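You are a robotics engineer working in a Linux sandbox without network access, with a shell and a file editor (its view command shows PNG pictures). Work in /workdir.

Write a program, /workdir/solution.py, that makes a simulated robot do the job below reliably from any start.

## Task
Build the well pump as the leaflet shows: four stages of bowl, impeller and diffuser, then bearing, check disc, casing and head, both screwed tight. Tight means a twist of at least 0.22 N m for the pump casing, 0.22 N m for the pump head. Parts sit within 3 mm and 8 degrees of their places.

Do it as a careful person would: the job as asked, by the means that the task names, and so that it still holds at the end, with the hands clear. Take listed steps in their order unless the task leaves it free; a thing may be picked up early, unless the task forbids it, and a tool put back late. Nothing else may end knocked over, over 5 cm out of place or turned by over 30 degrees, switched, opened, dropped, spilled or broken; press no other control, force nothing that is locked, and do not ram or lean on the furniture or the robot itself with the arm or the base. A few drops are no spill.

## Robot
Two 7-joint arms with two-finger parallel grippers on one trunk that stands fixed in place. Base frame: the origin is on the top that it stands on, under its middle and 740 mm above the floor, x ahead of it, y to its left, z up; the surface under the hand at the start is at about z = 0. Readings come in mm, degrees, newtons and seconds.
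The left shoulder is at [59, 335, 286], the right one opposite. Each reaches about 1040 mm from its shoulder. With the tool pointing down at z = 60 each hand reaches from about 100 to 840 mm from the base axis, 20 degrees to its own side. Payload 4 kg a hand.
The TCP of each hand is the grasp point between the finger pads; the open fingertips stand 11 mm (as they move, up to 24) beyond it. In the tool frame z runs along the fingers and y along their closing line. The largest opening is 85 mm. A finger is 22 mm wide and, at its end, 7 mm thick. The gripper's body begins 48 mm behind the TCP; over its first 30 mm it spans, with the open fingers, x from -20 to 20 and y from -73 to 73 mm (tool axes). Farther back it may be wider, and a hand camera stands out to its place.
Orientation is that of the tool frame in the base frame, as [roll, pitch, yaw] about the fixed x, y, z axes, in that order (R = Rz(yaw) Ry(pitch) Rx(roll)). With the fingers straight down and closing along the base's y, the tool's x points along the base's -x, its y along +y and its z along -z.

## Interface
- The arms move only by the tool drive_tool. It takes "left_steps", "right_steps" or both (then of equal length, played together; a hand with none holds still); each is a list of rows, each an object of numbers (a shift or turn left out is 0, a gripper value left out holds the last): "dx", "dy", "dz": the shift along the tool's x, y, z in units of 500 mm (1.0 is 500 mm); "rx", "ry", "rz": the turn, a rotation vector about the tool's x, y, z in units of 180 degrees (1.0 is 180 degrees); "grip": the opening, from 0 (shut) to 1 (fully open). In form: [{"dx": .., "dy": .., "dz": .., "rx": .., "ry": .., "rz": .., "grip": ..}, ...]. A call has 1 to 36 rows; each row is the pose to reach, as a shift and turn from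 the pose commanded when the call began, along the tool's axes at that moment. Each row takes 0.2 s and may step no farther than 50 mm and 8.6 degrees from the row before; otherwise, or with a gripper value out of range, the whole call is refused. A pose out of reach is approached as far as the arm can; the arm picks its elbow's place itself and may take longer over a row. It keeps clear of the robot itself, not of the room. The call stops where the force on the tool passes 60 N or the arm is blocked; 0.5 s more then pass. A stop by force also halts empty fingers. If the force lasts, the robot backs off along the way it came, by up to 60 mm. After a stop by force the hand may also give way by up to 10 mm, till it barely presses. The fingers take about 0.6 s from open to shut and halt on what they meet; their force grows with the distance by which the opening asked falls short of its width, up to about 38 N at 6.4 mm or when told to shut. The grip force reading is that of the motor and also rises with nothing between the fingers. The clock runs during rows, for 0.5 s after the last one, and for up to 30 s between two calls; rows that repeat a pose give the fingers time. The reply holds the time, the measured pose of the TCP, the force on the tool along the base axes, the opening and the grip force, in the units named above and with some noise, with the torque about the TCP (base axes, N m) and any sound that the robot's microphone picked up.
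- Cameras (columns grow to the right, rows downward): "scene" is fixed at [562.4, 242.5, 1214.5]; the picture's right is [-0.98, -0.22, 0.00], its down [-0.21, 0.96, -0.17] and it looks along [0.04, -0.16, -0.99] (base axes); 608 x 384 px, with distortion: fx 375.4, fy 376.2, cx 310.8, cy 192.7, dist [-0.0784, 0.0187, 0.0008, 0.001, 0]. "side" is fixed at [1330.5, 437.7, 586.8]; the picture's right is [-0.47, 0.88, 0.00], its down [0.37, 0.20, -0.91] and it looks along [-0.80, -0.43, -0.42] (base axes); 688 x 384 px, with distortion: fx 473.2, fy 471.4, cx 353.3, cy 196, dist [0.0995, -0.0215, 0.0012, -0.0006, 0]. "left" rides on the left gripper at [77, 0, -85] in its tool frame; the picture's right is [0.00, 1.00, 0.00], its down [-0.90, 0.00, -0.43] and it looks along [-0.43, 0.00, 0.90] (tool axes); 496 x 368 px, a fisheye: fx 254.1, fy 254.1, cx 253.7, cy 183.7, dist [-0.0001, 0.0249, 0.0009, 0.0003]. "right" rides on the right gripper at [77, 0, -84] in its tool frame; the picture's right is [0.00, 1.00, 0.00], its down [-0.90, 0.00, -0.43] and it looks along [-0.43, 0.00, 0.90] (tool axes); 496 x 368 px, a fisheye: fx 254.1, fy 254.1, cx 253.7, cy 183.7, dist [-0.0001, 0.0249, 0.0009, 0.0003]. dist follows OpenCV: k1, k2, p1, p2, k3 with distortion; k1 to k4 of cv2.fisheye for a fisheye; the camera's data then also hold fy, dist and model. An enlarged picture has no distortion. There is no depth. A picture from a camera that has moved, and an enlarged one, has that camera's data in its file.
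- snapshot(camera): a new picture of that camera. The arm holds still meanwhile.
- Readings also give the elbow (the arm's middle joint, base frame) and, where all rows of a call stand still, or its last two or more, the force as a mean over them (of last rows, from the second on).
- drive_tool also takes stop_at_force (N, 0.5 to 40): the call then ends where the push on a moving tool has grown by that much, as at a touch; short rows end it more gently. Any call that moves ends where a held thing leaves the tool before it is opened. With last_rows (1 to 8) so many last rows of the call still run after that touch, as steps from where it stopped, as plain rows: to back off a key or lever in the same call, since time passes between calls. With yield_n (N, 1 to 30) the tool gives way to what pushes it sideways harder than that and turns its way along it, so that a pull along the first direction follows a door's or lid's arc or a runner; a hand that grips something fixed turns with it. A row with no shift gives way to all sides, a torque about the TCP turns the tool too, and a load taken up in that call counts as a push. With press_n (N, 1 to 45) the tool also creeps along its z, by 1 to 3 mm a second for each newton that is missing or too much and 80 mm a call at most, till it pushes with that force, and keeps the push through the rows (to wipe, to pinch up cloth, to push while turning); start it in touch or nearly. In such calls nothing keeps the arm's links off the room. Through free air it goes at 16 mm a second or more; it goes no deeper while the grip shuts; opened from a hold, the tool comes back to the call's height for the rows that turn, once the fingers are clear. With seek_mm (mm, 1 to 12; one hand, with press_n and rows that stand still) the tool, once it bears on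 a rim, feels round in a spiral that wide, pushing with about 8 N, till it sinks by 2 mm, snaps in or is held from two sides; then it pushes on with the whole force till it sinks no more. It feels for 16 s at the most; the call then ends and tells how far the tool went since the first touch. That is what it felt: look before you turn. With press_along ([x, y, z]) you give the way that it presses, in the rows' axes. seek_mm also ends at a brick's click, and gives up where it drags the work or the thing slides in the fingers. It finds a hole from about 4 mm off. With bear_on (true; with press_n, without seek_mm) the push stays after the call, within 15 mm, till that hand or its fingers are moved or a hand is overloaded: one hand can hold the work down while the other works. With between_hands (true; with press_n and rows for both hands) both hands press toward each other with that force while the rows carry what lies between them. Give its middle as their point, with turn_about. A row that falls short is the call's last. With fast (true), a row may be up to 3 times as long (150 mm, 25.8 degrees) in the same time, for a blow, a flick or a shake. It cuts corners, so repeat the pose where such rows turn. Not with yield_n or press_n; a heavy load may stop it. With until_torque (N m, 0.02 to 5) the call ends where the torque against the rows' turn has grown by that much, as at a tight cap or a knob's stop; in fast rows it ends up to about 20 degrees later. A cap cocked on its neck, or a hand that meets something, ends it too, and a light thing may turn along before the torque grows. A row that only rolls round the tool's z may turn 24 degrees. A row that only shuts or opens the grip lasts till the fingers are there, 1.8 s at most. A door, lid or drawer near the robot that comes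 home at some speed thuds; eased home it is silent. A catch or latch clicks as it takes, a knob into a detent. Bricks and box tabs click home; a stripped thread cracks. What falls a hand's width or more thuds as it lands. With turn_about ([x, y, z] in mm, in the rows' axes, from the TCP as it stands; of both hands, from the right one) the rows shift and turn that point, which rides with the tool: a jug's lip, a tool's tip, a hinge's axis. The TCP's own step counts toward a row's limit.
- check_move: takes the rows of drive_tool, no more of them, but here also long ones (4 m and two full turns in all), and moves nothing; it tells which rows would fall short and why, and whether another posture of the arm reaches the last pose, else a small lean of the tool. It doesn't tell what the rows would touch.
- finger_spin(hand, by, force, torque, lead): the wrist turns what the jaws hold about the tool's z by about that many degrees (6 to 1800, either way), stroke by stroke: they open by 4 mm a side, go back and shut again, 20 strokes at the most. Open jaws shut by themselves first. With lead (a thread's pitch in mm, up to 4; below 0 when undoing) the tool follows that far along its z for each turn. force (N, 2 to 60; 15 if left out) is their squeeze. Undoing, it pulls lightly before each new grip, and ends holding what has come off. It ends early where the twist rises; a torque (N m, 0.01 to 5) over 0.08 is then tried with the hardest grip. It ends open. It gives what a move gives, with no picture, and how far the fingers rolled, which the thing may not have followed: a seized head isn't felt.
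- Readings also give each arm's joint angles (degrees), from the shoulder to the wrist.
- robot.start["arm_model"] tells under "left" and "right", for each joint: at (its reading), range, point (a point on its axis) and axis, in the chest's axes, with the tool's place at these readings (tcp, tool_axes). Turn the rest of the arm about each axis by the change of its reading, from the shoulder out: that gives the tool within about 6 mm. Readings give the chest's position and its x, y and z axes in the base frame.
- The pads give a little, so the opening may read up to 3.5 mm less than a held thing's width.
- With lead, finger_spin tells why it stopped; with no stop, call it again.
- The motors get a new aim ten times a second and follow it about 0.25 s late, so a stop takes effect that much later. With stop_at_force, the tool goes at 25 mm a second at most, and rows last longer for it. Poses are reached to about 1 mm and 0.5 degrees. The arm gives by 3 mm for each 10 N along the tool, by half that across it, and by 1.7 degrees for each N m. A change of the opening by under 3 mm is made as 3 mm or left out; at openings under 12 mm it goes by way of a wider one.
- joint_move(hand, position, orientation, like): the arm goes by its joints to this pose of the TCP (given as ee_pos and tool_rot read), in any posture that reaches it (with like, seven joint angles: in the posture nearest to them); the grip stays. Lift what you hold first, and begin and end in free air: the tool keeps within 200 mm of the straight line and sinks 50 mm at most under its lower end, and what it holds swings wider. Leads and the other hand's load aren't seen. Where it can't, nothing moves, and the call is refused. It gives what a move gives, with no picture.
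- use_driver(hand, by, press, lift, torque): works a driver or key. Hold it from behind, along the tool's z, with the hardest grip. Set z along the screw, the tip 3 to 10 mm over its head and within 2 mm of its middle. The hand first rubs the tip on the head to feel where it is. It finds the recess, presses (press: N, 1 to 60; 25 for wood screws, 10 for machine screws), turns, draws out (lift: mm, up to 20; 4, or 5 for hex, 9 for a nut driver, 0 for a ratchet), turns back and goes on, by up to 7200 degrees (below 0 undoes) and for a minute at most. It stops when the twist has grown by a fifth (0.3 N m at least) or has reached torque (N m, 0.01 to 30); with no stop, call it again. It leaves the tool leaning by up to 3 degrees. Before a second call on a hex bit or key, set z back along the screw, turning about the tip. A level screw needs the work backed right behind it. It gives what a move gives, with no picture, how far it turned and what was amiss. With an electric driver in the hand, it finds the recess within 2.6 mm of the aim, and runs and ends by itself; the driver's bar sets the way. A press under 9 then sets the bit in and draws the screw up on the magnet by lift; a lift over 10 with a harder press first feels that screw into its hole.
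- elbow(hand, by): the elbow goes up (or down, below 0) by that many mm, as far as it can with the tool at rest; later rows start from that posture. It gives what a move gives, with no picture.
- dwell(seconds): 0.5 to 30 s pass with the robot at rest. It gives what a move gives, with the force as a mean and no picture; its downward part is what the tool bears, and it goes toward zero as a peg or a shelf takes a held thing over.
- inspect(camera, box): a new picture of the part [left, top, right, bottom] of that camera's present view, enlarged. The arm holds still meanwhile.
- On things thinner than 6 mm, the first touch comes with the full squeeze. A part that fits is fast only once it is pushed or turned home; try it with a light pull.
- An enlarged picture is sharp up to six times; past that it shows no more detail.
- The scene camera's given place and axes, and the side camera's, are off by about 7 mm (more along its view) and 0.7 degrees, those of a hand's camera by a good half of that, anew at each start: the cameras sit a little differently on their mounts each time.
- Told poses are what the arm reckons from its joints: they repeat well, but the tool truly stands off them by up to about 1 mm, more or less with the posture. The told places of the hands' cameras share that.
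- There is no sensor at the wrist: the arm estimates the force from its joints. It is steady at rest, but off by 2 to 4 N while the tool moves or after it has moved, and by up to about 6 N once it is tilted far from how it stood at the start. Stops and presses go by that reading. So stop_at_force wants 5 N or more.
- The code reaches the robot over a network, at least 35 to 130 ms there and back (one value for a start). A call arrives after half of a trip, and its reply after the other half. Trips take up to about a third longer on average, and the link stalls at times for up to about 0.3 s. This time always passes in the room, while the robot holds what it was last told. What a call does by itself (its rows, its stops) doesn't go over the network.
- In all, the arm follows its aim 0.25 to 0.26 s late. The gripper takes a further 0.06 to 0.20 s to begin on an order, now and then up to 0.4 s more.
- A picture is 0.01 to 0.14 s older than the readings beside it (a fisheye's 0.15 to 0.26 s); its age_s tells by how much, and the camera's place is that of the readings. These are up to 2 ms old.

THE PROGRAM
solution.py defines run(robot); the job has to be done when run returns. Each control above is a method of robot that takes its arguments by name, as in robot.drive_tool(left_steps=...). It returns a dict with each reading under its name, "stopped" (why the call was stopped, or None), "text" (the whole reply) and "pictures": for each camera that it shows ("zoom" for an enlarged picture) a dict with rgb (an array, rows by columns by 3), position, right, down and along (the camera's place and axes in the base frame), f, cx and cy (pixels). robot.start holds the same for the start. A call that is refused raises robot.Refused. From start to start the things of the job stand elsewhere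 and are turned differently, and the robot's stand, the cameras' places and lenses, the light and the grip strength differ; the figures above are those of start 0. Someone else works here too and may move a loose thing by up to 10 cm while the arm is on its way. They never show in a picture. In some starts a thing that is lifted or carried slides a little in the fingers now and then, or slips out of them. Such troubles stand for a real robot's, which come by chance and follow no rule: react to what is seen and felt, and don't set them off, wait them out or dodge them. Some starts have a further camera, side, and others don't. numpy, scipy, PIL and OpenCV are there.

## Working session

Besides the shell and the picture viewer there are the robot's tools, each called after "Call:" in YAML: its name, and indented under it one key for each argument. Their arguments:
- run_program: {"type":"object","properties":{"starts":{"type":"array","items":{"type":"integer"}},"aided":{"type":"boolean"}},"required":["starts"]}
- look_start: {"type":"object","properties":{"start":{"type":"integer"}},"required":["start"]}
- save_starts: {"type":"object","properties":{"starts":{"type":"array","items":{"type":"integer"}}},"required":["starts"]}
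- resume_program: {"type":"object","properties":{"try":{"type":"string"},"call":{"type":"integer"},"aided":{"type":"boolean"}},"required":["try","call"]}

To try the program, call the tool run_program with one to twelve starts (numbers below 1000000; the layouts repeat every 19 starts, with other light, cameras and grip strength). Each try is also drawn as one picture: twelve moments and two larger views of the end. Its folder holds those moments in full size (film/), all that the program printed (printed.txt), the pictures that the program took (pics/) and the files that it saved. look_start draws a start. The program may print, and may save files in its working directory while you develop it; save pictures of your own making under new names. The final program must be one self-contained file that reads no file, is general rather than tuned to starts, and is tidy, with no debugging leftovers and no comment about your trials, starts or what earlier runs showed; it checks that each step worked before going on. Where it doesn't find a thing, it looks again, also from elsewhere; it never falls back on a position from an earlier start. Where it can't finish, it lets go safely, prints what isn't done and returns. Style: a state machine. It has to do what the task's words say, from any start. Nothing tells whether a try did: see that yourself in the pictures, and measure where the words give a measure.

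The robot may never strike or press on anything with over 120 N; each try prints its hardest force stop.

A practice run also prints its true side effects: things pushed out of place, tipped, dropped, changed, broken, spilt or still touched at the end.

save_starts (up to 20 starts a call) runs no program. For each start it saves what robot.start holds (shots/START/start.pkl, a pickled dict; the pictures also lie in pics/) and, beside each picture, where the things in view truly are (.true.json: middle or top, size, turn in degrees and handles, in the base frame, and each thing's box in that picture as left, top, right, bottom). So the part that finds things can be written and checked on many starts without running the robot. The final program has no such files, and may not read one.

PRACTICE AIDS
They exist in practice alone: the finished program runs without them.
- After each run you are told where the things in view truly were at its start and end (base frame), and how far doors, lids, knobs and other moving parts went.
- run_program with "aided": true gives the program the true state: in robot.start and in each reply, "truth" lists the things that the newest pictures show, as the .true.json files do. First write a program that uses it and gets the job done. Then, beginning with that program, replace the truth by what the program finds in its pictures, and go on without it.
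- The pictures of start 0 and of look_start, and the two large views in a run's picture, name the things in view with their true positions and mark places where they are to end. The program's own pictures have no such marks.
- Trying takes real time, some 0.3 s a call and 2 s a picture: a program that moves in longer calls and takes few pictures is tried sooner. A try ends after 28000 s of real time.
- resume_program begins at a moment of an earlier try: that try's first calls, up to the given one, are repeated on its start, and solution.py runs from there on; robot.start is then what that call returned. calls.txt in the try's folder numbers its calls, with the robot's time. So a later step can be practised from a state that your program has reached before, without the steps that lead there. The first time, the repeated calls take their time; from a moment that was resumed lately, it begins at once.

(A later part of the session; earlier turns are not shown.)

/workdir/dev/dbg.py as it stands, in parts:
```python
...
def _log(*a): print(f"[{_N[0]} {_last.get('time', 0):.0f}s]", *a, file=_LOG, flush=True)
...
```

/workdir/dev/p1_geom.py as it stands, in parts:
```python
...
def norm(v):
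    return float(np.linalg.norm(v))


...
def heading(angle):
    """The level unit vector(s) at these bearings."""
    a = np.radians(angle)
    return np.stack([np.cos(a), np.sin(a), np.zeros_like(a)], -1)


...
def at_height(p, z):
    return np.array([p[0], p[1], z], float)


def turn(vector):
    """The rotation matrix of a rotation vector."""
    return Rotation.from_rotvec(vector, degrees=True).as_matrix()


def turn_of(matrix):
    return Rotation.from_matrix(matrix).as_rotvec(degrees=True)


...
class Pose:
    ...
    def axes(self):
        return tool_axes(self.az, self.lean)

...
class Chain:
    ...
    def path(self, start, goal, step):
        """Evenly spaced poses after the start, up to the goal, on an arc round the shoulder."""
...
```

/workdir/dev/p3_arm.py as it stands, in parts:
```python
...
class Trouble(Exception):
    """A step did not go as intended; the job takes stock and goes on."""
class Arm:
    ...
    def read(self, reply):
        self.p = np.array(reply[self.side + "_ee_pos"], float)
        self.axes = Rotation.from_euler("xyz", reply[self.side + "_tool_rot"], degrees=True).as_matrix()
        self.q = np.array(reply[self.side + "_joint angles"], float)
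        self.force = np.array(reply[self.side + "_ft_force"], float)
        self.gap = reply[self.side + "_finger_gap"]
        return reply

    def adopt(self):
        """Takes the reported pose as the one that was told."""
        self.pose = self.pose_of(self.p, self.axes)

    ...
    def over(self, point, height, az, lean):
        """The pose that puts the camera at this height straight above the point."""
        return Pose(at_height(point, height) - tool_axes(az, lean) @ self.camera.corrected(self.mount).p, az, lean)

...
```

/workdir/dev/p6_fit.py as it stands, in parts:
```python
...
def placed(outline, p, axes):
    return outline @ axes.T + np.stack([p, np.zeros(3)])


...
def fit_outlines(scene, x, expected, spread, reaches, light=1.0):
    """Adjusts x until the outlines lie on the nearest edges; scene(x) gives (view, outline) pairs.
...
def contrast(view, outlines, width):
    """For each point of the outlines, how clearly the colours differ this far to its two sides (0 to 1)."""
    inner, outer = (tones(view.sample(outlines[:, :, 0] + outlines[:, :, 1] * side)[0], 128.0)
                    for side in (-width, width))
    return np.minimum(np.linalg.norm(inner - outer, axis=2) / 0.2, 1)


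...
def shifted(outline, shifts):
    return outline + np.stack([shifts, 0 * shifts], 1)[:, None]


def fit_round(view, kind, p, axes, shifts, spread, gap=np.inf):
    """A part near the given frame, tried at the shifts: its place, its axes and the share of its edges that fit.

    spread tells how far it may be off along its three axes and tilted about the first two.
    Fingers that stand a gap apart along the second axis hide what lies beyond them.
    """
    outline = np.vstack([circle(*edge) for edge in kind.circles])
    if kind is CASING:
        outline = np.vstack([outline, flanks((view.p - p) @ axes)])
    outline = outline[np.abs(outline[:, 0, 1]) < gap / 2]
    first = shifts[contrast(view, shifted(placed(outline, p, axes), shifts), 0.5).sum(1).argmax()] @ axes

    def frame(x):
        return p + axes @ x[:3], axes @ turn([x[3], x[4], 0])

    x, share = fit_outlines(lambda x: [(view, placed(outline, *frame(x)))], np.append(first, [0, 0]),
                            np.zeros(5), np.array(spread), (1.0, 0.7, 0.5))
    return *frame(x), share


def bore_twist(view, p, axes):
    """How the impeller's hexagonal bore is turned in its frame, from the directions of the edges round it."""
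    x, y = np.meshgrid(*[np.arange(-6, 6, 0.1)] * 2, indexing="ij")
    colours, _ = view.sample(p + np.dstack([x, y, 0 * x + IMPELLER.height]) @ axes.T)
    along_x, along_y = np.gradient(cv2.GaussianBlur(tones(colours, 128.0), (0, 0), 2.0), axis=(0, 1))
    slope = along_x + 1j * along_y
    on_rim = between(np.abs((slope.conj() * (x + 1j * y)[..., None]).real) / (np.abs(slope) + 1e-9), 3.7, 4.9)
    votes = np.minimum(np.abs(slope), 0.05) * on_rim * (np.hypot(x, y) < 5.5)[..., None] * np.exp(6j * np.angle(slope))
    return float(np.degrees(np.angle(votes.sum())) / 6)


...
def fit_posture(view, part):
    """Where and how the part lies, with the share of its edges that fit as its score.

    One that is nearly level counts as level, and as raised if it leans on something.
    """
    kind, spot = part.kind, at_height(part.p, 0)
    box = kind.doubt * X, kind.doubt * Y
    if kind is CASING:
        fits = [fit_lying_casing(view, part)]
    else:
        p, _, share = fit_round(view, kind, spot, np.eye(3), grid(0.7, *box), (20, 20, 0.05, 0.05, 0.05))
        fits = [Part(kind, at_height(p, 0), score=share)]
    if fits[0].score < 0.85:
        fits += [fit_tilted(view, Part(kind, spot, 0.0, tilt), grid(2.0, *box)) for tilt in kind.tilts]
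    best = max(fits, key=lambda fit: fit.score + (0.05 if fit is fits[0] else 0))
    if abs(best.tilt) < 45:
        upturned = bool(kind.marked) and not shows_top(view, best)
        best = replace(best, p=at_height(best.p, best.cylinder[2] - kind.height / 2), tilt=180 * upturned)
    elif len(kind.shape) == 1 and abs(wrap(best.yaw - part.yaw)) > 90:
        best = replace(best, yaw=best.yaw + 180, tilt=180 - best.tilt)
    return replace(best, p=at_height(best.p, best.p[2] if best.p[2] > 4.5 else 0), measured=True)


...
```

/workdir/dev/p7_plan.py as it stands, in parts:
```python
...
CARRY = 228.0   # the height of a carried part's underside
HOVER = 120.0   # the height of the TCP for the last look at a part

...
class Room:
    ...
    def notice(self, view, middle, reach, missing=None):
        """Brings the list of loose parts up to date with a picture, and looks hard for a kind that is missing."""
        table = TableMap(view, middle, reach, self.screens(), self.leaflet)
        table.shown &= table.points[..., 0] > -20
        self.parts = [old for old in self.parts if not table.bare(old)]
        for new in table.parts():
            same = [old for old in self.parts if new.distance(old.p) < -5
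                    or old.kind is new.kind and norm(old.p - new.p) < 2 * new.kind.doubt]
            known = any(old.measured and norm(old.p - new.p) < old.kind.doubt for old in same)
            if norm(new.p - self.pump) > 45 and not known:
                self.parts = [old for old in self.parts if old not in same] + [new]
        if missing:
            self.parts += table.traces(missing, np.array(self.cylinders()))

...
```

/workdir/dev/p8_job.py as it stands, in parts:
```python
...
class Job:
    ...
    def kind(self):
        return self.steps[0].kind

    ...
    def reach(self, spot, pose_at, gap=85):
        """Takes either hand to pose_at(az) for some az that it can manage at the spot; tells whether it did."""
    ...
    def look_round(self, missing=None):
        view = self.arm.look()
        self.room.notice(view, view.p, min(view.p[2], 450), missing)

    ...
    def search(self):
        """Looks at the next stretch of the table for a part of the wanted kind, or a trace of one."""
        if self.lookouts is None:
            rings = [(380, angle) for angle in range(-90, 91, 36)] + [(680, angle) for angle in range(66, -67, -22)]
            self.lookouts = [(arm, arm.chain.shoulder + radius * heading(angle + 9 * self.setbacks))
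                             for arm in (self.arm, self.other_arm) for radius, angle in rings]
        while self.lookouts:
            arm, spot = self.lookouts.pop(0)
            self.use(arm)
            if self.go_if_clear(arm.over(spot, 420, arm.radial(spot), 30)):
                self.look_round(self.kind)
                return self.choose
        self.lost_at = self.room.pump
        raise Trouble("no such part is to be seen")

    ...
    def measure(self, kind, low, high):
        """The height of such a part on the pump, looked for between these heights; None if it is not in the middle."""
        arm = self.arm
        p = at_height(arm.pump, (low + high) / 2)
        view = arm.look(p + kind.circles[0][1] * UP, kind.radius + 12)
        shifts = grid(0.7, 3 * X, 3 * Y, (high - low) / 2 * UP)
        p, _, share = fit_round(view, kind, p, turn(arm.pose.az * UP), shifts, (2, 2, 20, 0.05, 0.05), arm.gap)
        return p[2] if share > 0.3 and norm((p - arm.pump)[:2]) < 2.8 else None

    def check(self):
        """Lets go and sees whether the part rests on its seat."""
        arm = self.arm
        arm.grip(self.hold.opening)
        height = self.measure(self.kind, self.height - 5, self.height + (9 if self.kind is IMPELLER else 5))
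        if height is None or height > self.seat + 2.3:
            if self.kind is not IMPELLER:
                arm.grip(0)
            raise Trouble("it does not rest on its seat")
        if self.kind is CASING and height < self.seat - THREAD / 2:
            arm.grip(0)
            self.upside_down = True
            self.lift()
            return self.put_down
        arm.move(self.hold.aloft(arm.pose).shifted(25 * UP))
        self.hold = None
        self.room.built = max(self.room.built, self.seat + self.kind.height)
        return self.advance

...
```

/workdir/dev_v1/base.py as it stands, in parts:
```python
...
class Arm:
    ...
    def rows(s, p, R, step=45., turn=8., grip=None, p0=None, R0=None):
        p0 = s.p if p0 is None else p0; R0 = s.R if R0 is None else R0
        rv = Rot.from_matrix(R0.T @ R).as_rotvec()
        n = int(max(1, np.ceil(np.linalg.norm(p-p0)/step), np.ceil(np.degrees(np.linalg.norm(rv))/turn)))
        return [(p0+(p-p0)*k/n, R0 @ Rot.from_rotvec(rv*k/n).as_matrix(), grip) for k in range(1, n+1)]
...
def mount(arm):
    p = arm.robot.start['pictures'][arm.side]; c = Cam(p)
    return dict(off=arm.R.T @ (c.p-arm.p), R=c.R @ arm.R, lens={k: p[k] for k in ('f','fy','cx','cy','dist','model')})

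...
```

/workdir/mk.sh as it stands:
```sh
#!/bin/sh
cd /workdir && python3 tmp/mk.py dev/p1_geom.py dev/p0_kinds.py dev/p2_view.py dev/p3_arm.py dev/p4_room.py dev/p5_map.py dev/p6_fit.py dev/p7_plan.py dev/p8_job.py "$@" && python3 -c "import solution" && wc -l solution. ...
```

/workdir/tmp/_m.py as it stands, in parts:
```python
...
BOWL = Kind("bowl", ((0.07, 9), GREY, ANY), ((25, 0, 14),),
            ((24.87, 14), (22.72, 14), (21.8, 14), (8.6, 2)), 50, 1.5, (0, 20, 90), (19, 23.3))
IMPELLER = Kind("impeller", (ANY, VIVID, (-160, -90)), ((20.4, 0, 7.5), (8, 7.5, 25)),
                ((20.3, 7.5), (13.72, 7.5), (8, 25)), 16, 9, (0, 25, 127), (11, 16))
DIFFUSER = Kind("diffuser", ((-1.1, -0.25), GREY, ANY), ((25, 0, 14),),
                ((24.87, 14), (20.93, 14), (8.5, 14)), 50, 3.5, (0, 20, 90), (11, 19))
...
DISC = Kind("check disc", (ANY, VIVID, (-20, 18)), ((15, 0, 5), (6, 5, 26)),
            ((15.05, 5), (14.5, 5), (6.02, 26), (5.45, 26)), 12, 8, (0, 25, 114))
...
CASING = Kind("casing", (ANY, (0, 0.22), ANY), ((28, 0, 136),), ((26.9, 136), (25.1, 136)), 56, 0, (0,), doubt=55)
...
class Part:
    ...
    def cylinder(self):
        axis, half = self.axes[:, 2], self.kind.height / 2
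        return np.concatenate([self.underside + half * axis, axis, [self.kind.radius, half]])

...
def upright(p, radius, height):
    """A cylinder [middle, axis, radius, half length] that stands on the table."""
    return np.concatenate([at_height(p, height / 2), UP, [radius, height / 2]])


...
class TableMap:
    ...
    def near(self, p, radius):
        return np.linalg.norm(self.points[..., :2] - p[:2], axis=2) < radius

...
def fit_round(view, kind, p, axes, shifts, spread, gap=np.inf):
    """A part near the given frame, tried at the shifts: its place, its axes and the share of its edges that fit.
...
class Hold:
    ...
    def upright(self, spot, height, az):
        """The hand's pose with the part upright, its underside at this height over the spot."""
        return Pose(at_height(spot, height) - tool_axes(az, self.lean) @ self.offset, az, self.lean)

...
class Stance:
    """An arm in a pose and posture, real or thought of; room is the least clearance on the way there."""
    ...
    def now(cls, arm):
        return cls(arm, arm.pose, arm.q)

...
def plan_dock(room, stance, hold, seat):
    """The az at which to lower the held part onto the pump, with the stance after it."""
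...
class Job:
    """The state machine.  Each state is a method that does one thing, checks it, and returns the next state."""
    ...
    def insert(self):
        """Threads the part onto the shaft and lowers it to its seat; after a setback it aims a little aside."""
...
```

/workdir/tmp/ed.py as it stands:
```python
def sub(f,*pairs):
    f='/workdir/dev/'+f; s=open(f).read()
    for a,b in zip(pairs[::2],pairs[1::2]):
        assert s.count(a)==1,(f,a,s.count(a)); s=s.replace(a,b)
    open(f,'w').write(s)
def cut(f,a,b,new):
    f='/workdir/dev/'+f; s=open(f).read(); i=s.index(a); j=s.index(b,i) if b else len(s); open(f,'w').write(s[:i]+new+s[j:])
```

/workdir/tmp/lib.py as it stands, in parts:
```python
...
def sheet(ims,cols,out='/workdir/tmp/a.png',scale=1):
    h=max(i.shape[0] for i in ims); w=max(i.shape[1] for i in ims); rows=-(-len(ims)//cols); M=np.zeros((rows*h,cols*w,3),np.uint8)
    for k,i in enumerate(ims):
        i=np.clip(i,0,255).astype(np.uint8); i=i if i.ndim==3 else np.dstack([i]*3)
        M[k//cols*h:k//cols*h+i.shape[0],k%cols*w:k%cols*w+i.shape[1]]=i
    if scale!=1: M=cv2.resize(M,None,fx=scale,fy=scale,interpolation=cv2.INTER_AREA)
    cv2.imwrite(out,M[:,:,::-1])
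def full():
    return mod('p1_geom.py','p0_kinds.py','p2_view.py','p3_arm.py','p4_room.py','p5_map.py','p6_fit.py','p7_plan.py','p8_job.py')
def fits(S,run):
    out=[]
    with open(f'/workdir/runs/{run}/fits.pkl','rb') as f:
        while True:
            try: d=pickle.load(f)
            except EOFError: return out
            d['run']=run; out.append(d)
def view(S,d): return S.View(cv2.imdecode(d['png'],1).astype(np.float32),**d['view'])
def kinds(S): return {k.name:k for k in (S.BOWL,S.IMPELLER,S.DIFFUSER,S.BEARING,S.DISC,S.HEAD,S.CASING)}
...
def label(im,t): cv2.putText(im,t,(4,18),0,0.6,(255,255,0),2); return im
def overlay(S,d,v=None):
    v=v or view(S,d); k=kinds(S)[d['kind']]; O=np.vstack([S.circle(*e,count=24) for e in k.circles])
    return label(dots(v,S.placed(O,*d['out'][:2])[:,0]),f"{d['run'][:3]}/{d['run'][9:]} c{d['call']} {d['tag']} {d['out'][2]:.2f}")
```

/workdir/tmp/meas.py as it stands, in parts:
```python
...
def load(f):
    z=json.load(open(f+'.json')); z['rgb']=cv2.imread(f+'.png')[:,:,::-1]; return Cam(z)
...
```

```bash
cd /workdir; ./lg 034_start27 150 2>/dev/null | awk '/choose 10/{f=1} f' | grep -E "posture|pick|!!|put_down|feel -18" | head -34
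```

```text
[422 580s] pick left [ 531.5 -239.1 17.5] impeller az -50 lean 58 up -122 cpu 2.2
[429 593s] !! Trouble('the fingers shut to 0 mm') [ 524.4 -230.4 45.7] 0.0 [ 55.3 58.5 7.9 101.8 5.2 -37.9 -10.1]
[442 603s] pick right [ 531.2 -237.9 0. ] impeller az 11 lean 30 up 30 cpu 0.0
[445 610s] posture impeller [ 526.7 -239.3 0. ] -> [ 530.4 -239.1 17.4] yaw 13 tilt 180 score 0.73 [([528.0, -239.0, 12.0], -140.0, 180)]
[445 610s] pick right [ 530.4 -239.1 17.4] impeller az 56 lean -30 up 150 cpu 16.8
[452 641s] !! Trouble('the fingers shut to 0 mm') [ 534. -232.1 51.9] 0.0 [18.5 57.9 -7. 69.8 21.9 79.7 23.3]
[465 652s] pick right [ 523.7 -240.4 0. ] impeller az 11 lean 30 up 30 cpu 0.0
[471 661s] posture impeller [ 520.8 -241.4 0. ] -> [ 522. -243.7 17.9] yaw 1 tilt 180 score 0.76 []
[471 661s] pick right [ 522. -243.7 17.9] impeller az -79 lean -30 up 150 cpu 18.6
[478 695s] !! Trouble('the fingers shut to 0 mm') [ 524.3 -250.2 50.9] 0.0 [ -5.7 47.3 4.3 95.9 -38.9 55. -42.4]
[491 705s] pick right [ 521.1 -239.2 0. ] impeller az 11 lean 30 up 30 cpu 0.0
[497 714s] posture impeller [ 517.4 -241.6 0. ] -> [ 523.1 -248.2 0. ] yaw 0 tilt 0 score 0.67 []
[499 720s] !! Trouble('the fingers met something on their way down') [ 519.3 -246.3 49.7] 28.8 [ 9.1 36.3 0.1 132.6 5.1 -19.4 -3.1]
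[512 728s] pick right [ 519.6 -240.2 0. ] impeller az -19 lean 30 up 30 cpu 0.0
[517 737s] posture impeller [ 516.2 -242.6 0. ] -> [ 520.8 -244.3 17.6] yaw 331 tilt 180 score 0.67 [([518.0, -241.0, 12.0], -143.0, 180)]
[517 737s] pick right [ 520.8 -244.3 17.6] impeller az -64 lean 58 up -122 cpu 10.8
[524 762s] !! Trouble('stopped in row 1 (right hand): the held thing left the tool; the commanded pose is now the measured one') [ 516.2 -235. 45.5] 0
[537 775s] pick right [ 507.7 -234.3 0. ] impeller az -18 lean 30 up 30 cpu 0.0
[541 783s] posture impeller [ 510.2 -238. 0. ] -> [ 502.7 -236.7 0. ] yaw 169 tilt 128 score 0.82 [([503.0, -236.0, 13.0], -120.0, 127)]
[541 783s] pick right [ 502.7 -236.7 0. ] impeller az 169 lean -20 up 108 cpu 12.6
[549 818s] put_down 10 impeller r [ 505.4 -237.6 273.3] az 169 lean -20 gap 40.8
[552 829s] feel -18.0 7 True F [-0.2 -3.3 -1.2] part [133.6 -78.7 17.9]
[554 832s] pick right [474.4 -39.5 0. ] impeller az 80 lean 30 up 30 cpu 0.3
[560 839s] posture impeller [481.6 -45.7 0. ] -> [481.1 -47.3 0. ] yaw 0 tilt 0 score 0.98 [([481.0, -46.0, 12.0], -115.0, 0)]
[600 883s] pick left [307.4 436. 0. ] diffuser az -67 lean 30 up 30 cpu 0.7
[608 896s] posture diffuser [306.2 435.5 0. ] -> [306. 436.3 0. ] yaw 314 tilt 0 score 0.97 [([306.0, 436.0, 7.0], -10.0, 0)]
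[623 922s] pick left [ 124. -200. 0.] bearing az -98 lean 30 up 30 cpu 0.2
[629 928s] posture bearing [ 128.2 -200.8 0. ] -> [ 127.1 -201.2 0. ] yaw 0 tilt 0 score 0.95 [([128.0, -203.0, 9.0], 118.0, 0)]
[645 952s] pick left [ 467.3 -232.1 0. ] check disc az -54 lean 30 up 30 cpu 0.0
[651 958s] posture check disc [ 463.5 -232.4 0. ] -> [ 462.9 -230.8 0. ] yaw -5 tilt 0 score 0.97 [([463.0, -231.0, 13.0], 75.0, 0)]
[665 979s] pick right [ 622.1 -152.6 0. ] casing az -66 lean -30 up 60 cpu 0.1
[673 989s] posture casing [ 631.9 -140.2 0. ] -> [ 642.4 -139.6 0. ] yaw 116 tilt 90 score 1.00 [([642.0, -139.0, 28.0], -64.0, 90)]
[699 1129s] pick right [ 372.3 -128.5 0. ] head az -27 lean 30 up 30 cpu 0.2
[705 1135s] posture head [ 370.1 -128.1 0. ] -> [ 369.6 -127.8 0. ] yaw 0 tilt 0 score 0.75 [([369.0, -127.0, 20.0], 67.0, 0)]
```

```bash
cd /workdir; cat > tmp/y2.py <<'E'
import sys; sys.path.insert(0,'/workdir/tmp')
from lib import *
S=full(); F=fits(S,'034_start30'); ims=[]
for d in F:
    if d['call'] in (460,465,466): ims.append(label(cv2.resize(view(S,d).rgb.astype(np.uint8),(496,368)),f"{d['call']} {d['tag']}"))
sheet(ims[:3],3)
E
python3 tmp/y2.py; ./lg 034_start30 200 x | grep -E "seen" | grep casi | cut -c1-170 | tail -8
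```

```text
[23 51s] seen [('impe', 273, -159, 1.0), ('impe', 357, -121, 1.0), ('impe', 390, -428, 0.98), ('impe', 106, -97, 0.92), ('bear', 215, -399, 1.0), ('head', 446, -185, 1.0)
[24 51s] seen [('impe', 273, -159, 0.99), ('impe', 357, -121, 0.99), ('impe', 106, -95, 0.97), ('chec', 382, -53, 1.0), ('head', 446, -185, 1.0), ('casi', 480, -275, 0.35
[26 51s] seen [('head', 446, -185, 1.0), ('casi', 498, -305, 0.62)]
[27 51s] seen [('head', 446, -185, 1.0), ('casi', 498, -291, 0.51), ('diff', 414, 190, 1.0), ('diff', 464, 296, 0.98)]
[29 51s] seen [('impe', 357, -126, 0.98), ('impe', 395, -423, 0.97), ('impe', 276, -163, 0.96), ('chec', 381, -59, 1.0), ('bear', 219, -396, 1.0), ('head', 446, -184, 1.0
[436 629s] seen [('casi', 510, -329, 0.56), ('bowl', 439, -170, 0.64)]
[465 776s] seen [('chec', 347, -887, 0.82), ('casi', 259, -1023, 0.33)]
```

View /workdir/tmp/a.png

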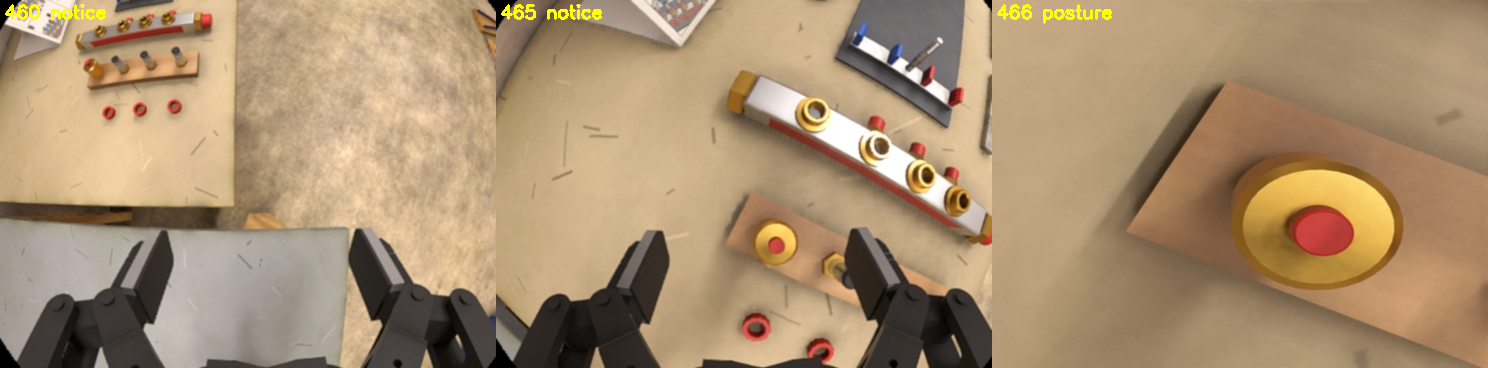

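```bash
cd /workdir; cat > tmp/z2.py <<'E'
import sys; sys.path.insert(0,'tmp')
from ed import *
sub('p7_plan.py','''HOVER = 120.0 ''','''WORK = 660.0    # things farther than this from the pump belong to other work
HOVER = 120.0 ''','''        table.shown &= table.points[..., 0] > -20
''','''        table.shown &= (table.points[..., 0] > -20) & table.near(self.pump, WORK)
''')
cut('p8_job.py','''        if self.lookouts is None:''','''        self.lost_at = self.room.pump
        raise''','''        if self.lookouts is None:
            self.lookouts = [self.room.pump + radius * heading(angle + 15.0 * self.setbacks)
                             for radius, step in ((200, 72), (450, 36)) for angle in range(0, 360, step)]
            return self.survey
        while self.lookouts:
            spot = self.lookouts.pop(0)
            if self.reach(spot, lambda az: self.arm.over(spot, 420, az, 30)):
                self.look_round(self.kind)
                return self.choose
''')
sub('p6_fit.py','''        best = replace(best, p=at_height(best.p, best.cylinder[2] - kind.height / 2), tilt=180 * upturned)
''','''        lowest = best.cylinder[2] - kind.height / 2 + upturned * (sum(kind.shape[0][1:]) - kind.height)
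        best = replace(best, p=at_height(best.p, lowest), tilt=180 * upturned)
''')
E
python3 tmp/z2.py; ./mk.sh dev/dbg.py; sed -n '/def search/,/no such part is/p' dev/p8_job.py; cat > tmp/y3.py <<'E'
import sys; sys.path.insert(0,'/workdir/tmp')
from lib import *
S=full(); K=kinds(S); R=[]
import glob,os
for r in sorted(glob.glob('/workdir/runs/034_*')):
    for d in fits(S,os.path.basename(r)):
        if d['tag'] in('gauge','measure'):
            k=K[d['kind']]; p=d['out'][0]; c=[np.array(t['centre'])-[0,0,k.height/2] for t in d['truth'] if k.name in t['name']]
            c=min(c,key=lambda c:np.linalg.norm(c-p)) if c else None
            if c is not None and np.linalg.norm(c-p)<12: d['true']=c; R.append(d)
pickle.dump(R,open('/workdir/tmp/gm.pkl','wb'))
for tag in('gauge','measure'):
    for n in K:
        D=[d for d in R if d['tag']==tag and d['kind']==n]; e=np.array([d['out'][0][2]-d['true'][2] for d in D]); e0=np.array([d['p0'][2]-d['true'][2] for d in D])
        print(tag,n,len(D),'fit z err',np.percentile(e,[0,10,50,90,100]),'prior',np.percentile(e0,[0,10,50,90,100]),'share',np.percentile([d['out'][2]*100 for d in D],[0,10,50]))
E
python3 tmp/y3.py
```

```text
1767 solution.py
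    def search(self):
        """Looks at the next stretch of the table for a part of the wanted kind, or a trace of one."""
        if self.lookouts is None:
            self.lookouts = [self.room.pump + radius * heading(angle + 15.0 * self.setbacks)
                             for radius, step in ((200, 72), (450, 36)) for angle in range(0, 360, step)]
            return self.survey
        while self.lookouts:
            spot = self.lookouts.pop(0)
            if self.reach(spot, lambda az: self.arm.over(spot, 420, az, 30)):
                self.look_round(self.kind)
                return self.choose
        self.lost_at = self.room.pump
        raise Trouble("no such part is to be seen")
gauge bowl 48 fit z err [-5.8 -0.7 -0.1  0.5  0.9] prior [-1.1 -0.5  0.   0.7  1.2] share [53.8 82.1 89.2]
gauge impeller 97 fit z err [-6.3 -0.9 -0.3  0.3  1. ] prior [-2.1 -0.7 -0.1  0.7  1.6] share [52.1 72.3 85.1]
gauge diffuser 48 fit z err [-3.2 -2.8 -0.5  0.1  0.3] prior [-0.7 -0.4  0.3  1.1  4. ] share [63.3 72.6 79.4]
gauge bearing 12 fit z err [-0.8 -0.6 -0.1  0.4  0.6] prior [-1.2 -0.5  0.2  1.6  5.8] share [85.8 91.4 94.4]
gauge check disc 14 fit z err [-0.9 -0.8 -0.2  0.4  2.8] prior [-1.3 -0.9 -0.2  0.6  3.2] share [56.  64.9 67. ]
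gauge head 12 fit z err [0.2 0.5 1.1 1.5 2.1] prior [-1.1 -0.8 -0.2  0.8  1.1] share [70.8 72.7 77.1]
gauge casing 16 fit z err [-1.9 -1.  -0.5  0.6  1.2] prior [-2.4 -1.2  0.5  1.2  1.4] share [50.6 57.2 70.3]
measure bowl 48 fit z err [-1.6 -0.5 -0.2  0.2  0.9] prior [-5.4 -0.8 -0.3  0.2  0.8] share [55.4 84.2 88.3]
measure impeller 48 fit z err [-0.7 -0.3  0.2  0.9  2.5] prior [-5.6 -1.1  0.5  1.7  2.3] share [68.  72.7 82. ]
measure diffuser 48 fit z err [-1.3 -0.8 -0.4  0.3  0.8] prior [-4.  -3.  -0.8  0.2  1.1] share [75.  79.7 86.7]
measure bearing 12 fit z err [-0.7 -0.3 -0.   0.4  0.5] prior [-0.8 -0.6 -0.3  0.3  0.6] share [93.3 96.3 98.3]
measure check disc 19 fit z err [0.1 0.4 1.  3.6 5.3] prior [-0.4  0.1  0.5  1.   2.8] share [56.8 59.4 66.1]
measure head 24 fit z err [-0.3 -0.2  0.6  1.1  1.2] prior [0.8 1.2 1.5 2.  2.3] share [67.5 71.9 77.5]
measure casing 28 fit z err [-1.1 -0.8 -0.   0.7  1.1] prior [-1.5 -0.4  0.6  1.5  1.8] share [61.7 66.2 75.3]
```

```bash
cd /workdir; cat > tmp/y4.py <<'E'
import sys; sys.path.insert(0,'/workdir/tmp')
from lib import *
S=full(); K=kinds(S); R=pickle.load(open('/workdir/tmp/gm.pkl','rb'))
for d in R:
    e=d['out'][0][2]-d['true'][2]; e0=d['p0'][2]-d['true'][2]
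    if abs(e)>2 or abs(e0)>2.5:
        k=K[d['kind']]; v=view(S,d); (sh,sp,gap),_=d['args']; z=sh@d['axes0'][:,2]; o=[]
        for lo,hi in ((-99,-1.5),(-1.5,1.5),(1.5,99)):
            p,_,s=S.fit_round(v,k,d['p0'],d['axes0'],sh[(z>=lo)&(z<=hi)],sp,gap); o.append(f"{p[2]-d['true'][2]:5.1f}/{s:.2f}")
        print(d['run'][9:],d['call'],d['tag'],d['kind'],f"e {e:.1f}/{d['out'][2]:.2f} prior {e0:.1f} |",*o)
E
python3 tmp/y4.py
```

```text
20 259 gauge impeller e -2.2/0.56 prior -1.5 |  -0.3/0.72  -2.2/0.56  -0.2/0.76
20 291 measure impeller e 0.3/0.73 prior -3.2 |  -2.6/0.64   0.3/0.73   0.3/0.73
20 307 gauge diffuser e -0.2/0.83 prior 4.0 |  -0.2/0.83  -0.2/0.83   5.5/0.57
20 377 gauge bowl e -5.8/0.54 prior -0.6 |  -5.8/0.54  -3.4/0.50   0.5/0.44
20 385 measure bowl e -0.4/0.85 prior -5.4 |  -6.1/0.52  -6.0/0.52  -0.4/0.85
20 488 gauge check disc e -0.2/0.65 prior 3.2 |  -0.2/0.65  -0.3/0.65  -0.3/0.66
20 493 measure check disc e 2.9/0.74 prior 0.4 |   0.5/0.59   0.5/0.59   2.9/0.74
21 162 gauge impeller e -2.2/0.56 prior -0.3 |  -2.2/0.56  -2.2/0.56  -0.9/0.88
22 142 gauge diffuser e -2.7/0.82 prior -0.2 |  -2.9/0.81  -2.7/0.82   0.0/0.71
22 150 measure diffuser e -0.1/0.81 prior -4.0 |  -4.4/0.74  -0.1/0.81  -0.1/0.81
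23 484 measure check disc e 4.8/0.70 prior 0.3 |   0.4/0.66   0.4/0.66   4.8/0.70
24 218 gauge diffuser e -2.9/0.79 prior 0.3 |  -0.2/0.75  -2.9/0.79  -0.2/0.74
24 226 measure diffuser e -0.1/0.77 prior -3.3 |  -2.8/0.62  -0.1/0.77  -0.1/0.77
25 121 gauge diffuser e -3.1/0.77 prior 0.3 |  -3.1/0.77  -0.7/0.74  -0.7/0.74
25 128 measure diffuser e -0.6/0.87 prior -3.0 |  -4.6/0.72  -0.7/0.89  -0.6/0.87
25 311 measure diffuser e -0.1/0.94 prior -3.0 |  -3.4/0.69  -0.1/0.94  -0.1/0.94
26 286 gauge impeller e -2.6/0.71 prior -0.6 |  -2.5/0.71  -2.5/0.70  -2.6/0.71
26 430 measure diffuser e -0.9/0.99 prior -2.5 |  -3.4/0.73  -0.9/0.99  -0.9/0.99
26 474 measure check disc e 3.3/0.73 prior 0.3 |   0.9/0.62   0.9/0.63   3.3/0.73
27 143 gauge impeller e -6.3/0.74 prior 1.0 |  -6.4/0.74  -6.3/0.74   0.6/0.88
27 182 measure impeller e 1.3/0.83 prior -5.6 |  -7.6/0.64  -1.7/0.77   1.3/0.83
27 379 measure impeller e 2.5/0.68 prior -0.8 |  -2.8/0.69   2.5/0.68   2.5/0.69
27 614 gauge diffuser e -3.2/0.76 prior -0.4 |  -0.6/0.79  -3.2/0.76  -0.6/0.80
27 622 measure diffuser e -0.8/0.87 prior -3.3 |  -4.4/0.66  -0.8/0.87  -0.8/0.87
27 714 gauge head e 2.1/0.82 prior -0.6 |   2.1/0.82   2.0/0.82   2.1/0.82
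29 123 gauge diffuser e -3.2/0.78 prior 0.0 |  -3.2/0.78  -3.2/0.79  -0.4/0.74
29 131 measure diffuser e -0.3/0.81 prior -2.9 |  -3.9/0.76  -0.3/0.82  -0.3/0.81
29 447 gauge check disc e 2.8/0.56 prior 0.7 |   0.1/0.69   2.8/0.56   2.8/0.57
29 455 measure check disc e 5.3/0.68 prior 2.8 |   2.6/0.61   2.7/0.63   5.3/0.68
30 405 gauge bearing e 0.6/0.96 prior 5.8 |   0.6/0.96   0.6/0.95   2.9/0.53
32 430 gauge diffuser e -3.2/0.80 prior 0.6 |  -3.2/0.80  -0.7/0.72  -0.7/0.72
32 438 measure diffuser e -0.8/0.82 prior -3.4 |  -4.6/0.72  -1.9/0.66  -0.8/0.82
```

```bash
cd /workdir; cat > tmp/z3.py <<'E'
import sys; sys.path.insert(0,'tmp')
from ed import *
cut('p6_fit.py','''    first = shifts[contrast(view, shifted(placed(outline, p, axes), shifts), 0.5)''','''def bore_twist''','''    scores = contrast(view, shifted(placed(outline, p, axes), shifts), 0.5).sum(1)
    levels = np.digitize(shifts @ axes[:, 2], (-1.5, 1.5))

    def frame(x):
        return p + axes @ x[:3], axes @ turn([x[3], x[4], 0])

    def fit(level):
        first = np.append(shifts[(scores * (levels == level)).argmax()] @ axes, [0, 0])
        return fit_outlines(lambda x: [(view, placed(outline, *frame(x)))], first, np.zeros(5), np.array(spread), (1.0, 0.7, 0.5))

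    x, share = max(map(fit, set(levels)), key=lambda result: result[1] - 0.025 * abs(result[0][2]))
    return *frame(x), share


''')
sub('p8_job.py','height > self.seat + 2.3:','height > self.seat + (3.4 if self.kind is DISC else 2.3):')
E
python3 tmp/z3.py; ./mk.sh dev/dbg.py; cat > tmp/y5.py <<'E'
import sys; sys.path.insert(0,'/workdir/tmp')
from lib import *
S=full(); K=kinds(S); R=pickle.load(open('/workdir/tmp/gm.pkl','rb'))
for d in R:
    d['new']=S.fit_round(view(S,d),K[d['kind']],d['p0'],d['axes0'],*d['args'][0])
for tag in('gauge','measure'):
    for n in K:
        D=[d for d in R if d['tag']==tag and d['kind']==n]; e=np.array([d['new'][0][2]-d['true'][2] for d in D])
        print(tag,n,len(D),'fit z err',np.percentile(e,[0,5,50,95,100]),'share',np.percentile([d['new'][2]*100 for d in D],[0,10,50]))
E
time python3 tmp/y5.py
```

```text
1771 solution.py
gauge bowl 48 fit z err [-3.4 -1.  -0.1  0.6  0.9] share [50.4 82.4 89.2]
gauge impeller 97 fit z err [-3.9 -1.3 -0.3  0.6  1. ] share [58.5 76.2 85.1]
gauge diffuser 48 fit z err [-3.4 -3.  -0.4  0.1  0.3] share [71.1 73.9 80. ]
gauge bearing 12 fit z err [-0.8 -0.7 -0.1  0.5  0.6] share [85.8 91.4 94.4]
gauge check disc 14 fit z err [-0.9 -0.9 -0.2  0.3  0.4] share [65.3 65.5 67.3]
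gauge head 12 fit z err [0.2 0.4 1.1 1.7 2.1] share [70.8 72.7 77.1]
gauge casing 16 fit z err [-4.2 -2.6 -0.8  1.   1.2] share [61.1 64.2 70.6]
measure bowl 48 fit z err [-0.8 -0.6 -0.2  0.6  0.9] share [60.  84.2 88.8]
measure impeller 48 fit z err [-2.8 -0.8  0.2  1.   1.6] share [68.7 74.  82. ]
measure diffuser 48 fit z err [-4.4 -0.9 -0.4  0.6  0.7] share [73.9 81.3 87.2]
measure bearing 12 fit z err [-0.7 -0.5 -0.   0.5  0.5] share [93.3 96.3 98.3]
measure check disc 19 fit z err [0.1 0.4 1.  2.9 3.3] share [56.8 59.4 65.8]
measure head 24 fit z err [-0.3 -0.3  0.6  1.2  1.2] share [67.5 72.2 77.9]
measure casing 28 fit z err [-2.  -0.9  0.2  1.1  1.6] share [70.  71.3 75.6]
real	1m2.854s
user	1m1.901s
sys	0m2.441s
```

```bash
cd /workdir; cat > tmp/z4.py <<'E'
import sys; sys.path.insert(0,'tmp')
from ed import *
sub('p6_fit.py','0.025 * abs(result[0][2]))','0.075 * abs(result[0][2]) / spread[2])')
sub('p8_job.py','(3.4 if self.kind is DISC else 2.3)','2.3','(2, 2, 20, 0.05, 0.05), arm.gap)','(2, 2, 1 if kind is DISC else 20, 0.05, 0.05), arm.gap)')
E
python3 tmp/z4.py; ./mk.sh dev/dbg.py; cat > tmp/y6.py <<'E'
import sys; sys.path.insert(0,'/workdir/tmp')
from lib import *
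S=full(); K=kinds(S); R=pickle.load(open('/workdir/tmp/gm.pkl','rb')); ims=[]
for d in R:
    if d['kind']=='casing' and d['tag']=='gauge':
        v=view(S,d); n=S.fit_round(v,S.CASING,d['p0'],d['axes0'],*d['args'][0]); t=[t for t in d['truth'] if 'casing' in t['name']][0]
        print(d['run'][9:],d['call'],'prior',(d['p0']-d['true'])@d['axes0'],'old',(d['out'][0]-d['true'])@d['axes0'],round(d['out'][2],2),'new',(n[0]-d['true'])@d['axes0'],round(n[2],2),'cam',(v.p-d['true'])@d['axes0'],t['tilt'])
        if abs(n[0][2]-d['true'][2])>2 or len(ims)<1: d['out']=n; ims.append(cv2.resize(overlay(S,d,v),(480,480)))
    if d['kind']=='check disc' and d['tag']=='measure':
        sh,sp,g=d['args'][0]; n=S.fit_round(view(S,d),S.DISC,d['p0'],d['axes0'],sh,(2,2,1,.05,.05),g); print(f'{n[0][2]:.1f}/{n[2]:.2f}',end=' ')
sheet(ims[:3],3)
E
python3 tmp/y6.py
```

```text
1771 solution.py
174.4/0.59 175.2/0.79 20 538 prior [-1.4  0.   0.6] old [ 0.8  0.1 -0.8] 0.65 new [ 3.2 -0.7 -1.3] 0.68 cam [-71.9  -4.5 158.2] 0
174.6/0.66 21 511 prior [-0.8 -0.4  0.8] old [-0.6 -0.6 -0.4] 0.63 new [-0.6 -0.6 -0.4] 0.63 cam [-57.1  -1.8 171.2] 180
174.9/0.84 21 543 prior [-0.2 -0.7  1.4] old [-1.4  0.4 -1. ] 0.79 new [-1.4  0.4 -1. ] 0.79 cam [-53.8  -3.3 165.5] 0
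175.0/0.57 22 500 prior [ 0.2 -0.6  0.5] old [1.  0.4 0.1] 0.51 new [ 0.5  0.9 -1.6] 0.65 cam [-39.3  -0.1 182.2] 1
174.4/0.66 174.5/0.62 23 534 prior [-1.   0.4 -0.7] old [-0.8 -0.9 -1.9] 0.57 new [ 0.6 -0.2 -2. ] 0.67 cam [-60.7  -0.6 169. ] 0
175.4/0.69 24 468 prior [-0.6  0.5  0.9] old [-1.1  0.6 -0.1] 0.71 new [-1.1  0.6 -0.1] 0.71 cam [-70.2   0.1 158.5] 179
175.0/0.86 24 507 prior [-1.1 -0.8  0.3] old [-2.7 -1.  -0.1] 0.58 new [-2.8 -1.  -2.1] 0.71 cam [-36.6  -1.2 182.8] 0
174.0/0.66 25 460 prior [-0.2  0.3 -1.1] old [-1.   0.4 -0.8] 0.73 new [-1.   0.4 -0.8] 0.73 cam [-77.7   2.7 157.3] 180
174.9/0.78 25 493 prior [-1.8 -0.4  0. ] old [-1.4 -0.7 -0.6] 0.7 new [-1.4 -0.7 -0.6] 0.7 cam [-79.4   1.7 158.2] 0
174.8/0.62 26 492 prior [-1.3 -0.1 -1.4] old [-0.5  0.7 -0.9] 0.65 new [-0.5  0.7 -0.9] 0.65 cam [-79.9   1.  161. ] 0
174.4/0.65 27 680 prior [-0.1 -0.1  1.2] old [ 0.7 -0.2  0.2] 0.77 new [ 0.7 -0.2  0.2] 0.77 cam [-43.8  -6.5 189.1] 0
174.9/0.62 28 507 prior [-0.6 -0.9 -1.1] old [-0.6 -0.8 -0.7] 0.76 new [-0.6 -0.8 -0.7] 0.76 cam [-36.9   1.6 177.1] 180
175.0/0.82 28 540 prior [-0.2  0.2  0.9] old [-0.7 -0.   0.9] 0.75 new [-0.7 -0.   0.9] 0.75 cam [-86.4   2.5 146.3] 0
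176.7/0.63 174.8/0.60 29 502 prior [ 0.6  0.5 -2.4] old [ 1.  -0.1 -1.1] 0.72 new [ 1.2 -0.3 -4.2] 0.76 cam [-37.2   1.8 177.6] 1
174.8/0.62 30 444 prior [-2.9  0.6  1.2] old [-0.4  0.2  1.2] 0.61 new [-0.4  0.2  1.2] 0.61 cam [-57.    2.6 168.5] 1
174.4/0.64 32 505 prior [-2.9 -0.6  1.2] old [-0.1 -0.2  0.4] 0.74 new [-0.1 -0.2  0.4] 0.74 cam [-55.6   3.  171. ] 1
```

View /workdir/tmp/a.png

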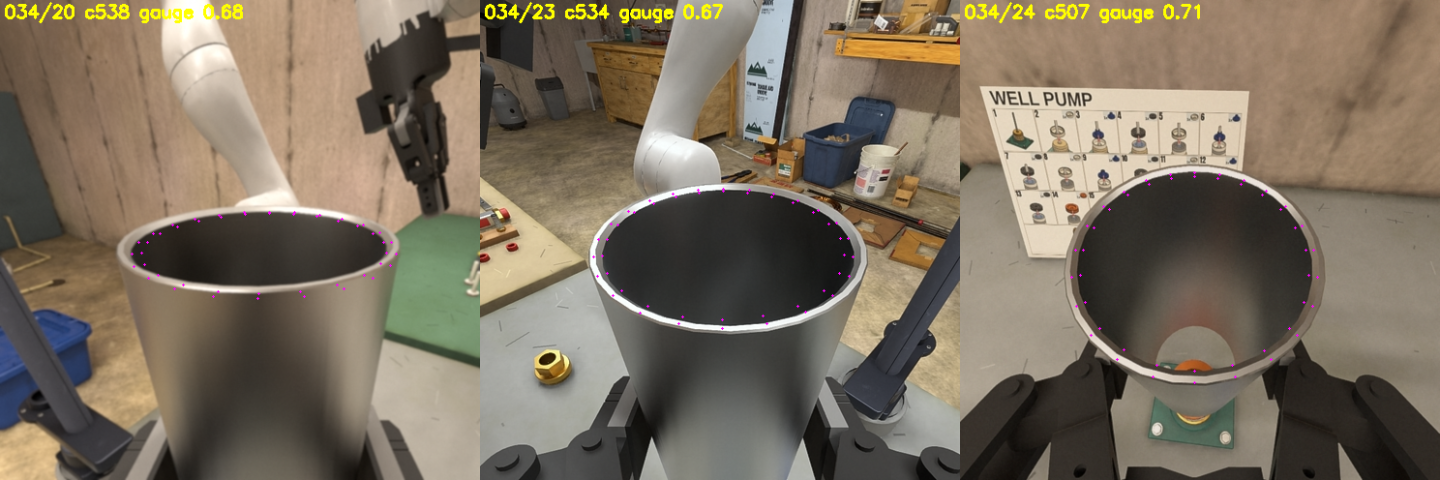

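```bash
cd /workdir; cat > tmp/y7.py <<'E'
import sys; sys.path.insert(0,'/workdir/tmp')
from lib import *
S=full(); R=[d for d in pickle.load(open('/workdir/tmp/gm.pkl','rb')) if d['kind']=='casing']
for d in R: d['v']=view(S,d)
for C in (((26.9,136),(25.1,136)),((27.9,135.2),(27,136),(25.1,136)),((28,136),(26.9,136),(25.1,136)),((27.9,135),(25.1,136)),((27.9,135),(26.9,136),(25.1,136),(24.5,135)),((27.9,135.5),(27,136),(25.6,136),(25,135.3))):
    object.__setattr__(S.CASING,'circles',C); print(C)
    for tag in ('gauge','measure'):
        E=[]
        for d in R:
            if d['tag']==tag:
                n=S.fit_round(d['v'],S.CASING,d['p0'],d['axes0'],*d['args'][0]); E.append([*((n[0]-d['true'])@d['axes0']),n[2]*10])
        E=np.array(E); print('  ',tag,'mean',E.mean(0),'sd',E.std(0),'min',E.min(0),'max',E.max(0))
E
time python3 tmp/y7.py
```

```text
((26.9, 136), (25.1, 136))
   gauge mean [-0.3 -0.1 -0.8  7.1] sd [1.3 0.6 1.3 0.5] min [-2.8 -1.  -4.2  6.1] max [3.2 0.9 1.2 7.9]
   measure mean [-0.1  0.1  0.1  7.6] sd [1.1 0.6 0.8 0.4] min [-1.9 -1.3 -2.   7. ] max [2.4 1.3 1.6 8.3]
((27.9, 135.2), (27, 136), (25.1, 136))
   gauge mean [-0.1 -0.  -0.5  6.6] sd [1.4 0.5 1.6 0.3] min [-1.4 -1.  -4.7  6.2] max [4.7 0.8 1.8 7.3]
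   measure mean [-0.1  0.1  0.1  7. ] sd [1.3 0.8 1.1 0.5] min [-1.9 -1.4 -2.1  6. ] max [3.1 1.5 2.4 7.8]
((28, 136), (26.9, 136), (25.1, 136))
   gauge mean [-0.3 -0.2 -0.2  6.5] sd [1.5 0.5 1.6 0.5] min [-2.8 -1.  -4.3  5.5] max [3.9 0.6 2.7 7.1]
   measure mean [0.2 0.2 0.  6.8] sd [1.4 0.8 0.9 0.3] min [-1.5 -1.3 -1.9  6.1] max [3.8 2.4 2.8 7.3]
((27.9, 135), (25.1, 136))
   gauge mean [-0.5 -0.2 -0.6  7.5] sd [1.2 0.5 0.5 0.6] min [-2.8 -1.  -1.8  6.1] max [2.2 0.7 0.2 8.3]
   measure mean [-0.1  0.1  0.2  7.6] sd [1.1 0.6 1.2 0.5] min [-1.9 -1.3 -1.6  6.3] max [2.4 1.3 3.6 8.6]
((27.9, 135), (26.9, 136), (25.1, 136), (24.5, 135))
   gauge mean [-0.4 -0.1 -0.7  6.4] sd [1.3 0.6 1.8 0.4] min [-2.7 -1.1 -4.2  5.5] max [2.9 0.8 1.5 7.2]
   measure mean [ 0.   0.3 -0.2  6.5] sd [1.3 0.7 1.5 0.5] min [-2.4 -1.3 -2.9  5.5] max [3.  1.6 3.5 7.4]
((27.9, 135.5), (27, 136), (25.6, 136), (25, 135.3))
   gauge mean [-0.  -0.1 -0.9  6.4] sd [1.4 0.5 1.8 0.5] min [-2.7 -1.  -4.3  5.6] max [4.  0.9 1.5 7.5]
   measure mean [0.  0.  0.1 6.3] sd [1.2 0.7 1.4 0.3] min [-1.9 -1.7 -2.3  5.5] max [2.4 1.3 2.9 6.9]
real	1m0.330s
user	0m59.342s
sys	0m2.072s
```

```bash
cd /workdir; cat > tmp/z5.py <<'E'
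import sys; sys.path.insert(0,'tmp')
from ed import *
sub('p6_fit.py','np.digitize(shifts @ axes[:, 2], (-1.5, 1.5))','np.digitize(shifts @ axes[:, 2], (99,) if kind is CASING else (-1.5, 1.5))')
E
python3 tmp/z5.py; cat > dev/e12.py <<'E'
_done = set(); _rng = []
_carry = Job.carry
def _c2(self):
    arm, step = self.arm, self.steps[0]
    if not _rng: _rng.append(np.random.default_rng(int(abs(arm.mount[0]) * 1e5)))
    rng = _rng[0]
    if step in _done: return _carry(self)
    _done.add(step)
    _, az = plan_dock(self.room, Stance.now(arm), self.hold, self.seat)
    if az is None or rng.random() < (0.5 if step.kind in (BOWL, IMPELLER, DIFFUSER) else 0): return _carry(self)
    poses = arm.chain.path(arm.pose, self.hold.upright(arm.pump, self.hold.carry, az), 45.0)[:33]
    k = rng.integers(len(poses)); poses = (poses + [poses[-1]] * 2)[:k + 3]; rows = []
    for i, pose in enumerate(poses):
        nb = [*(arm.pose.axes.T @ (pose.p - arm.pose.p) / 500), *(turn_of(arm.pose.axes.T @ pose.axes) / 180)]
        rows.append(dict(zip(("dx", "dy", "dz", "rx", "ry", "rz"), map(float, nb)), grip=(self.hold.width + 14) / 85 if i >= k else 0.0))
    arm.read(self.robot.drive_tool(**{arm.side + '_steps': rows})); arm.adopt()
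    _log('DROP', step.kind.name, arm.p - arm.pump)
    raise Trouble('T')
_c2.__name__ = 'carry'; Job.carry = _c2
def print(*a, **k):
    import builtins
    if 'file' in k or not str(a[0]).startswith('Setback'): builtins.print(*a, **k)
E
./mk.sh dev/dbg.py dev/e12.py
```

```text
1795 solution.py
```

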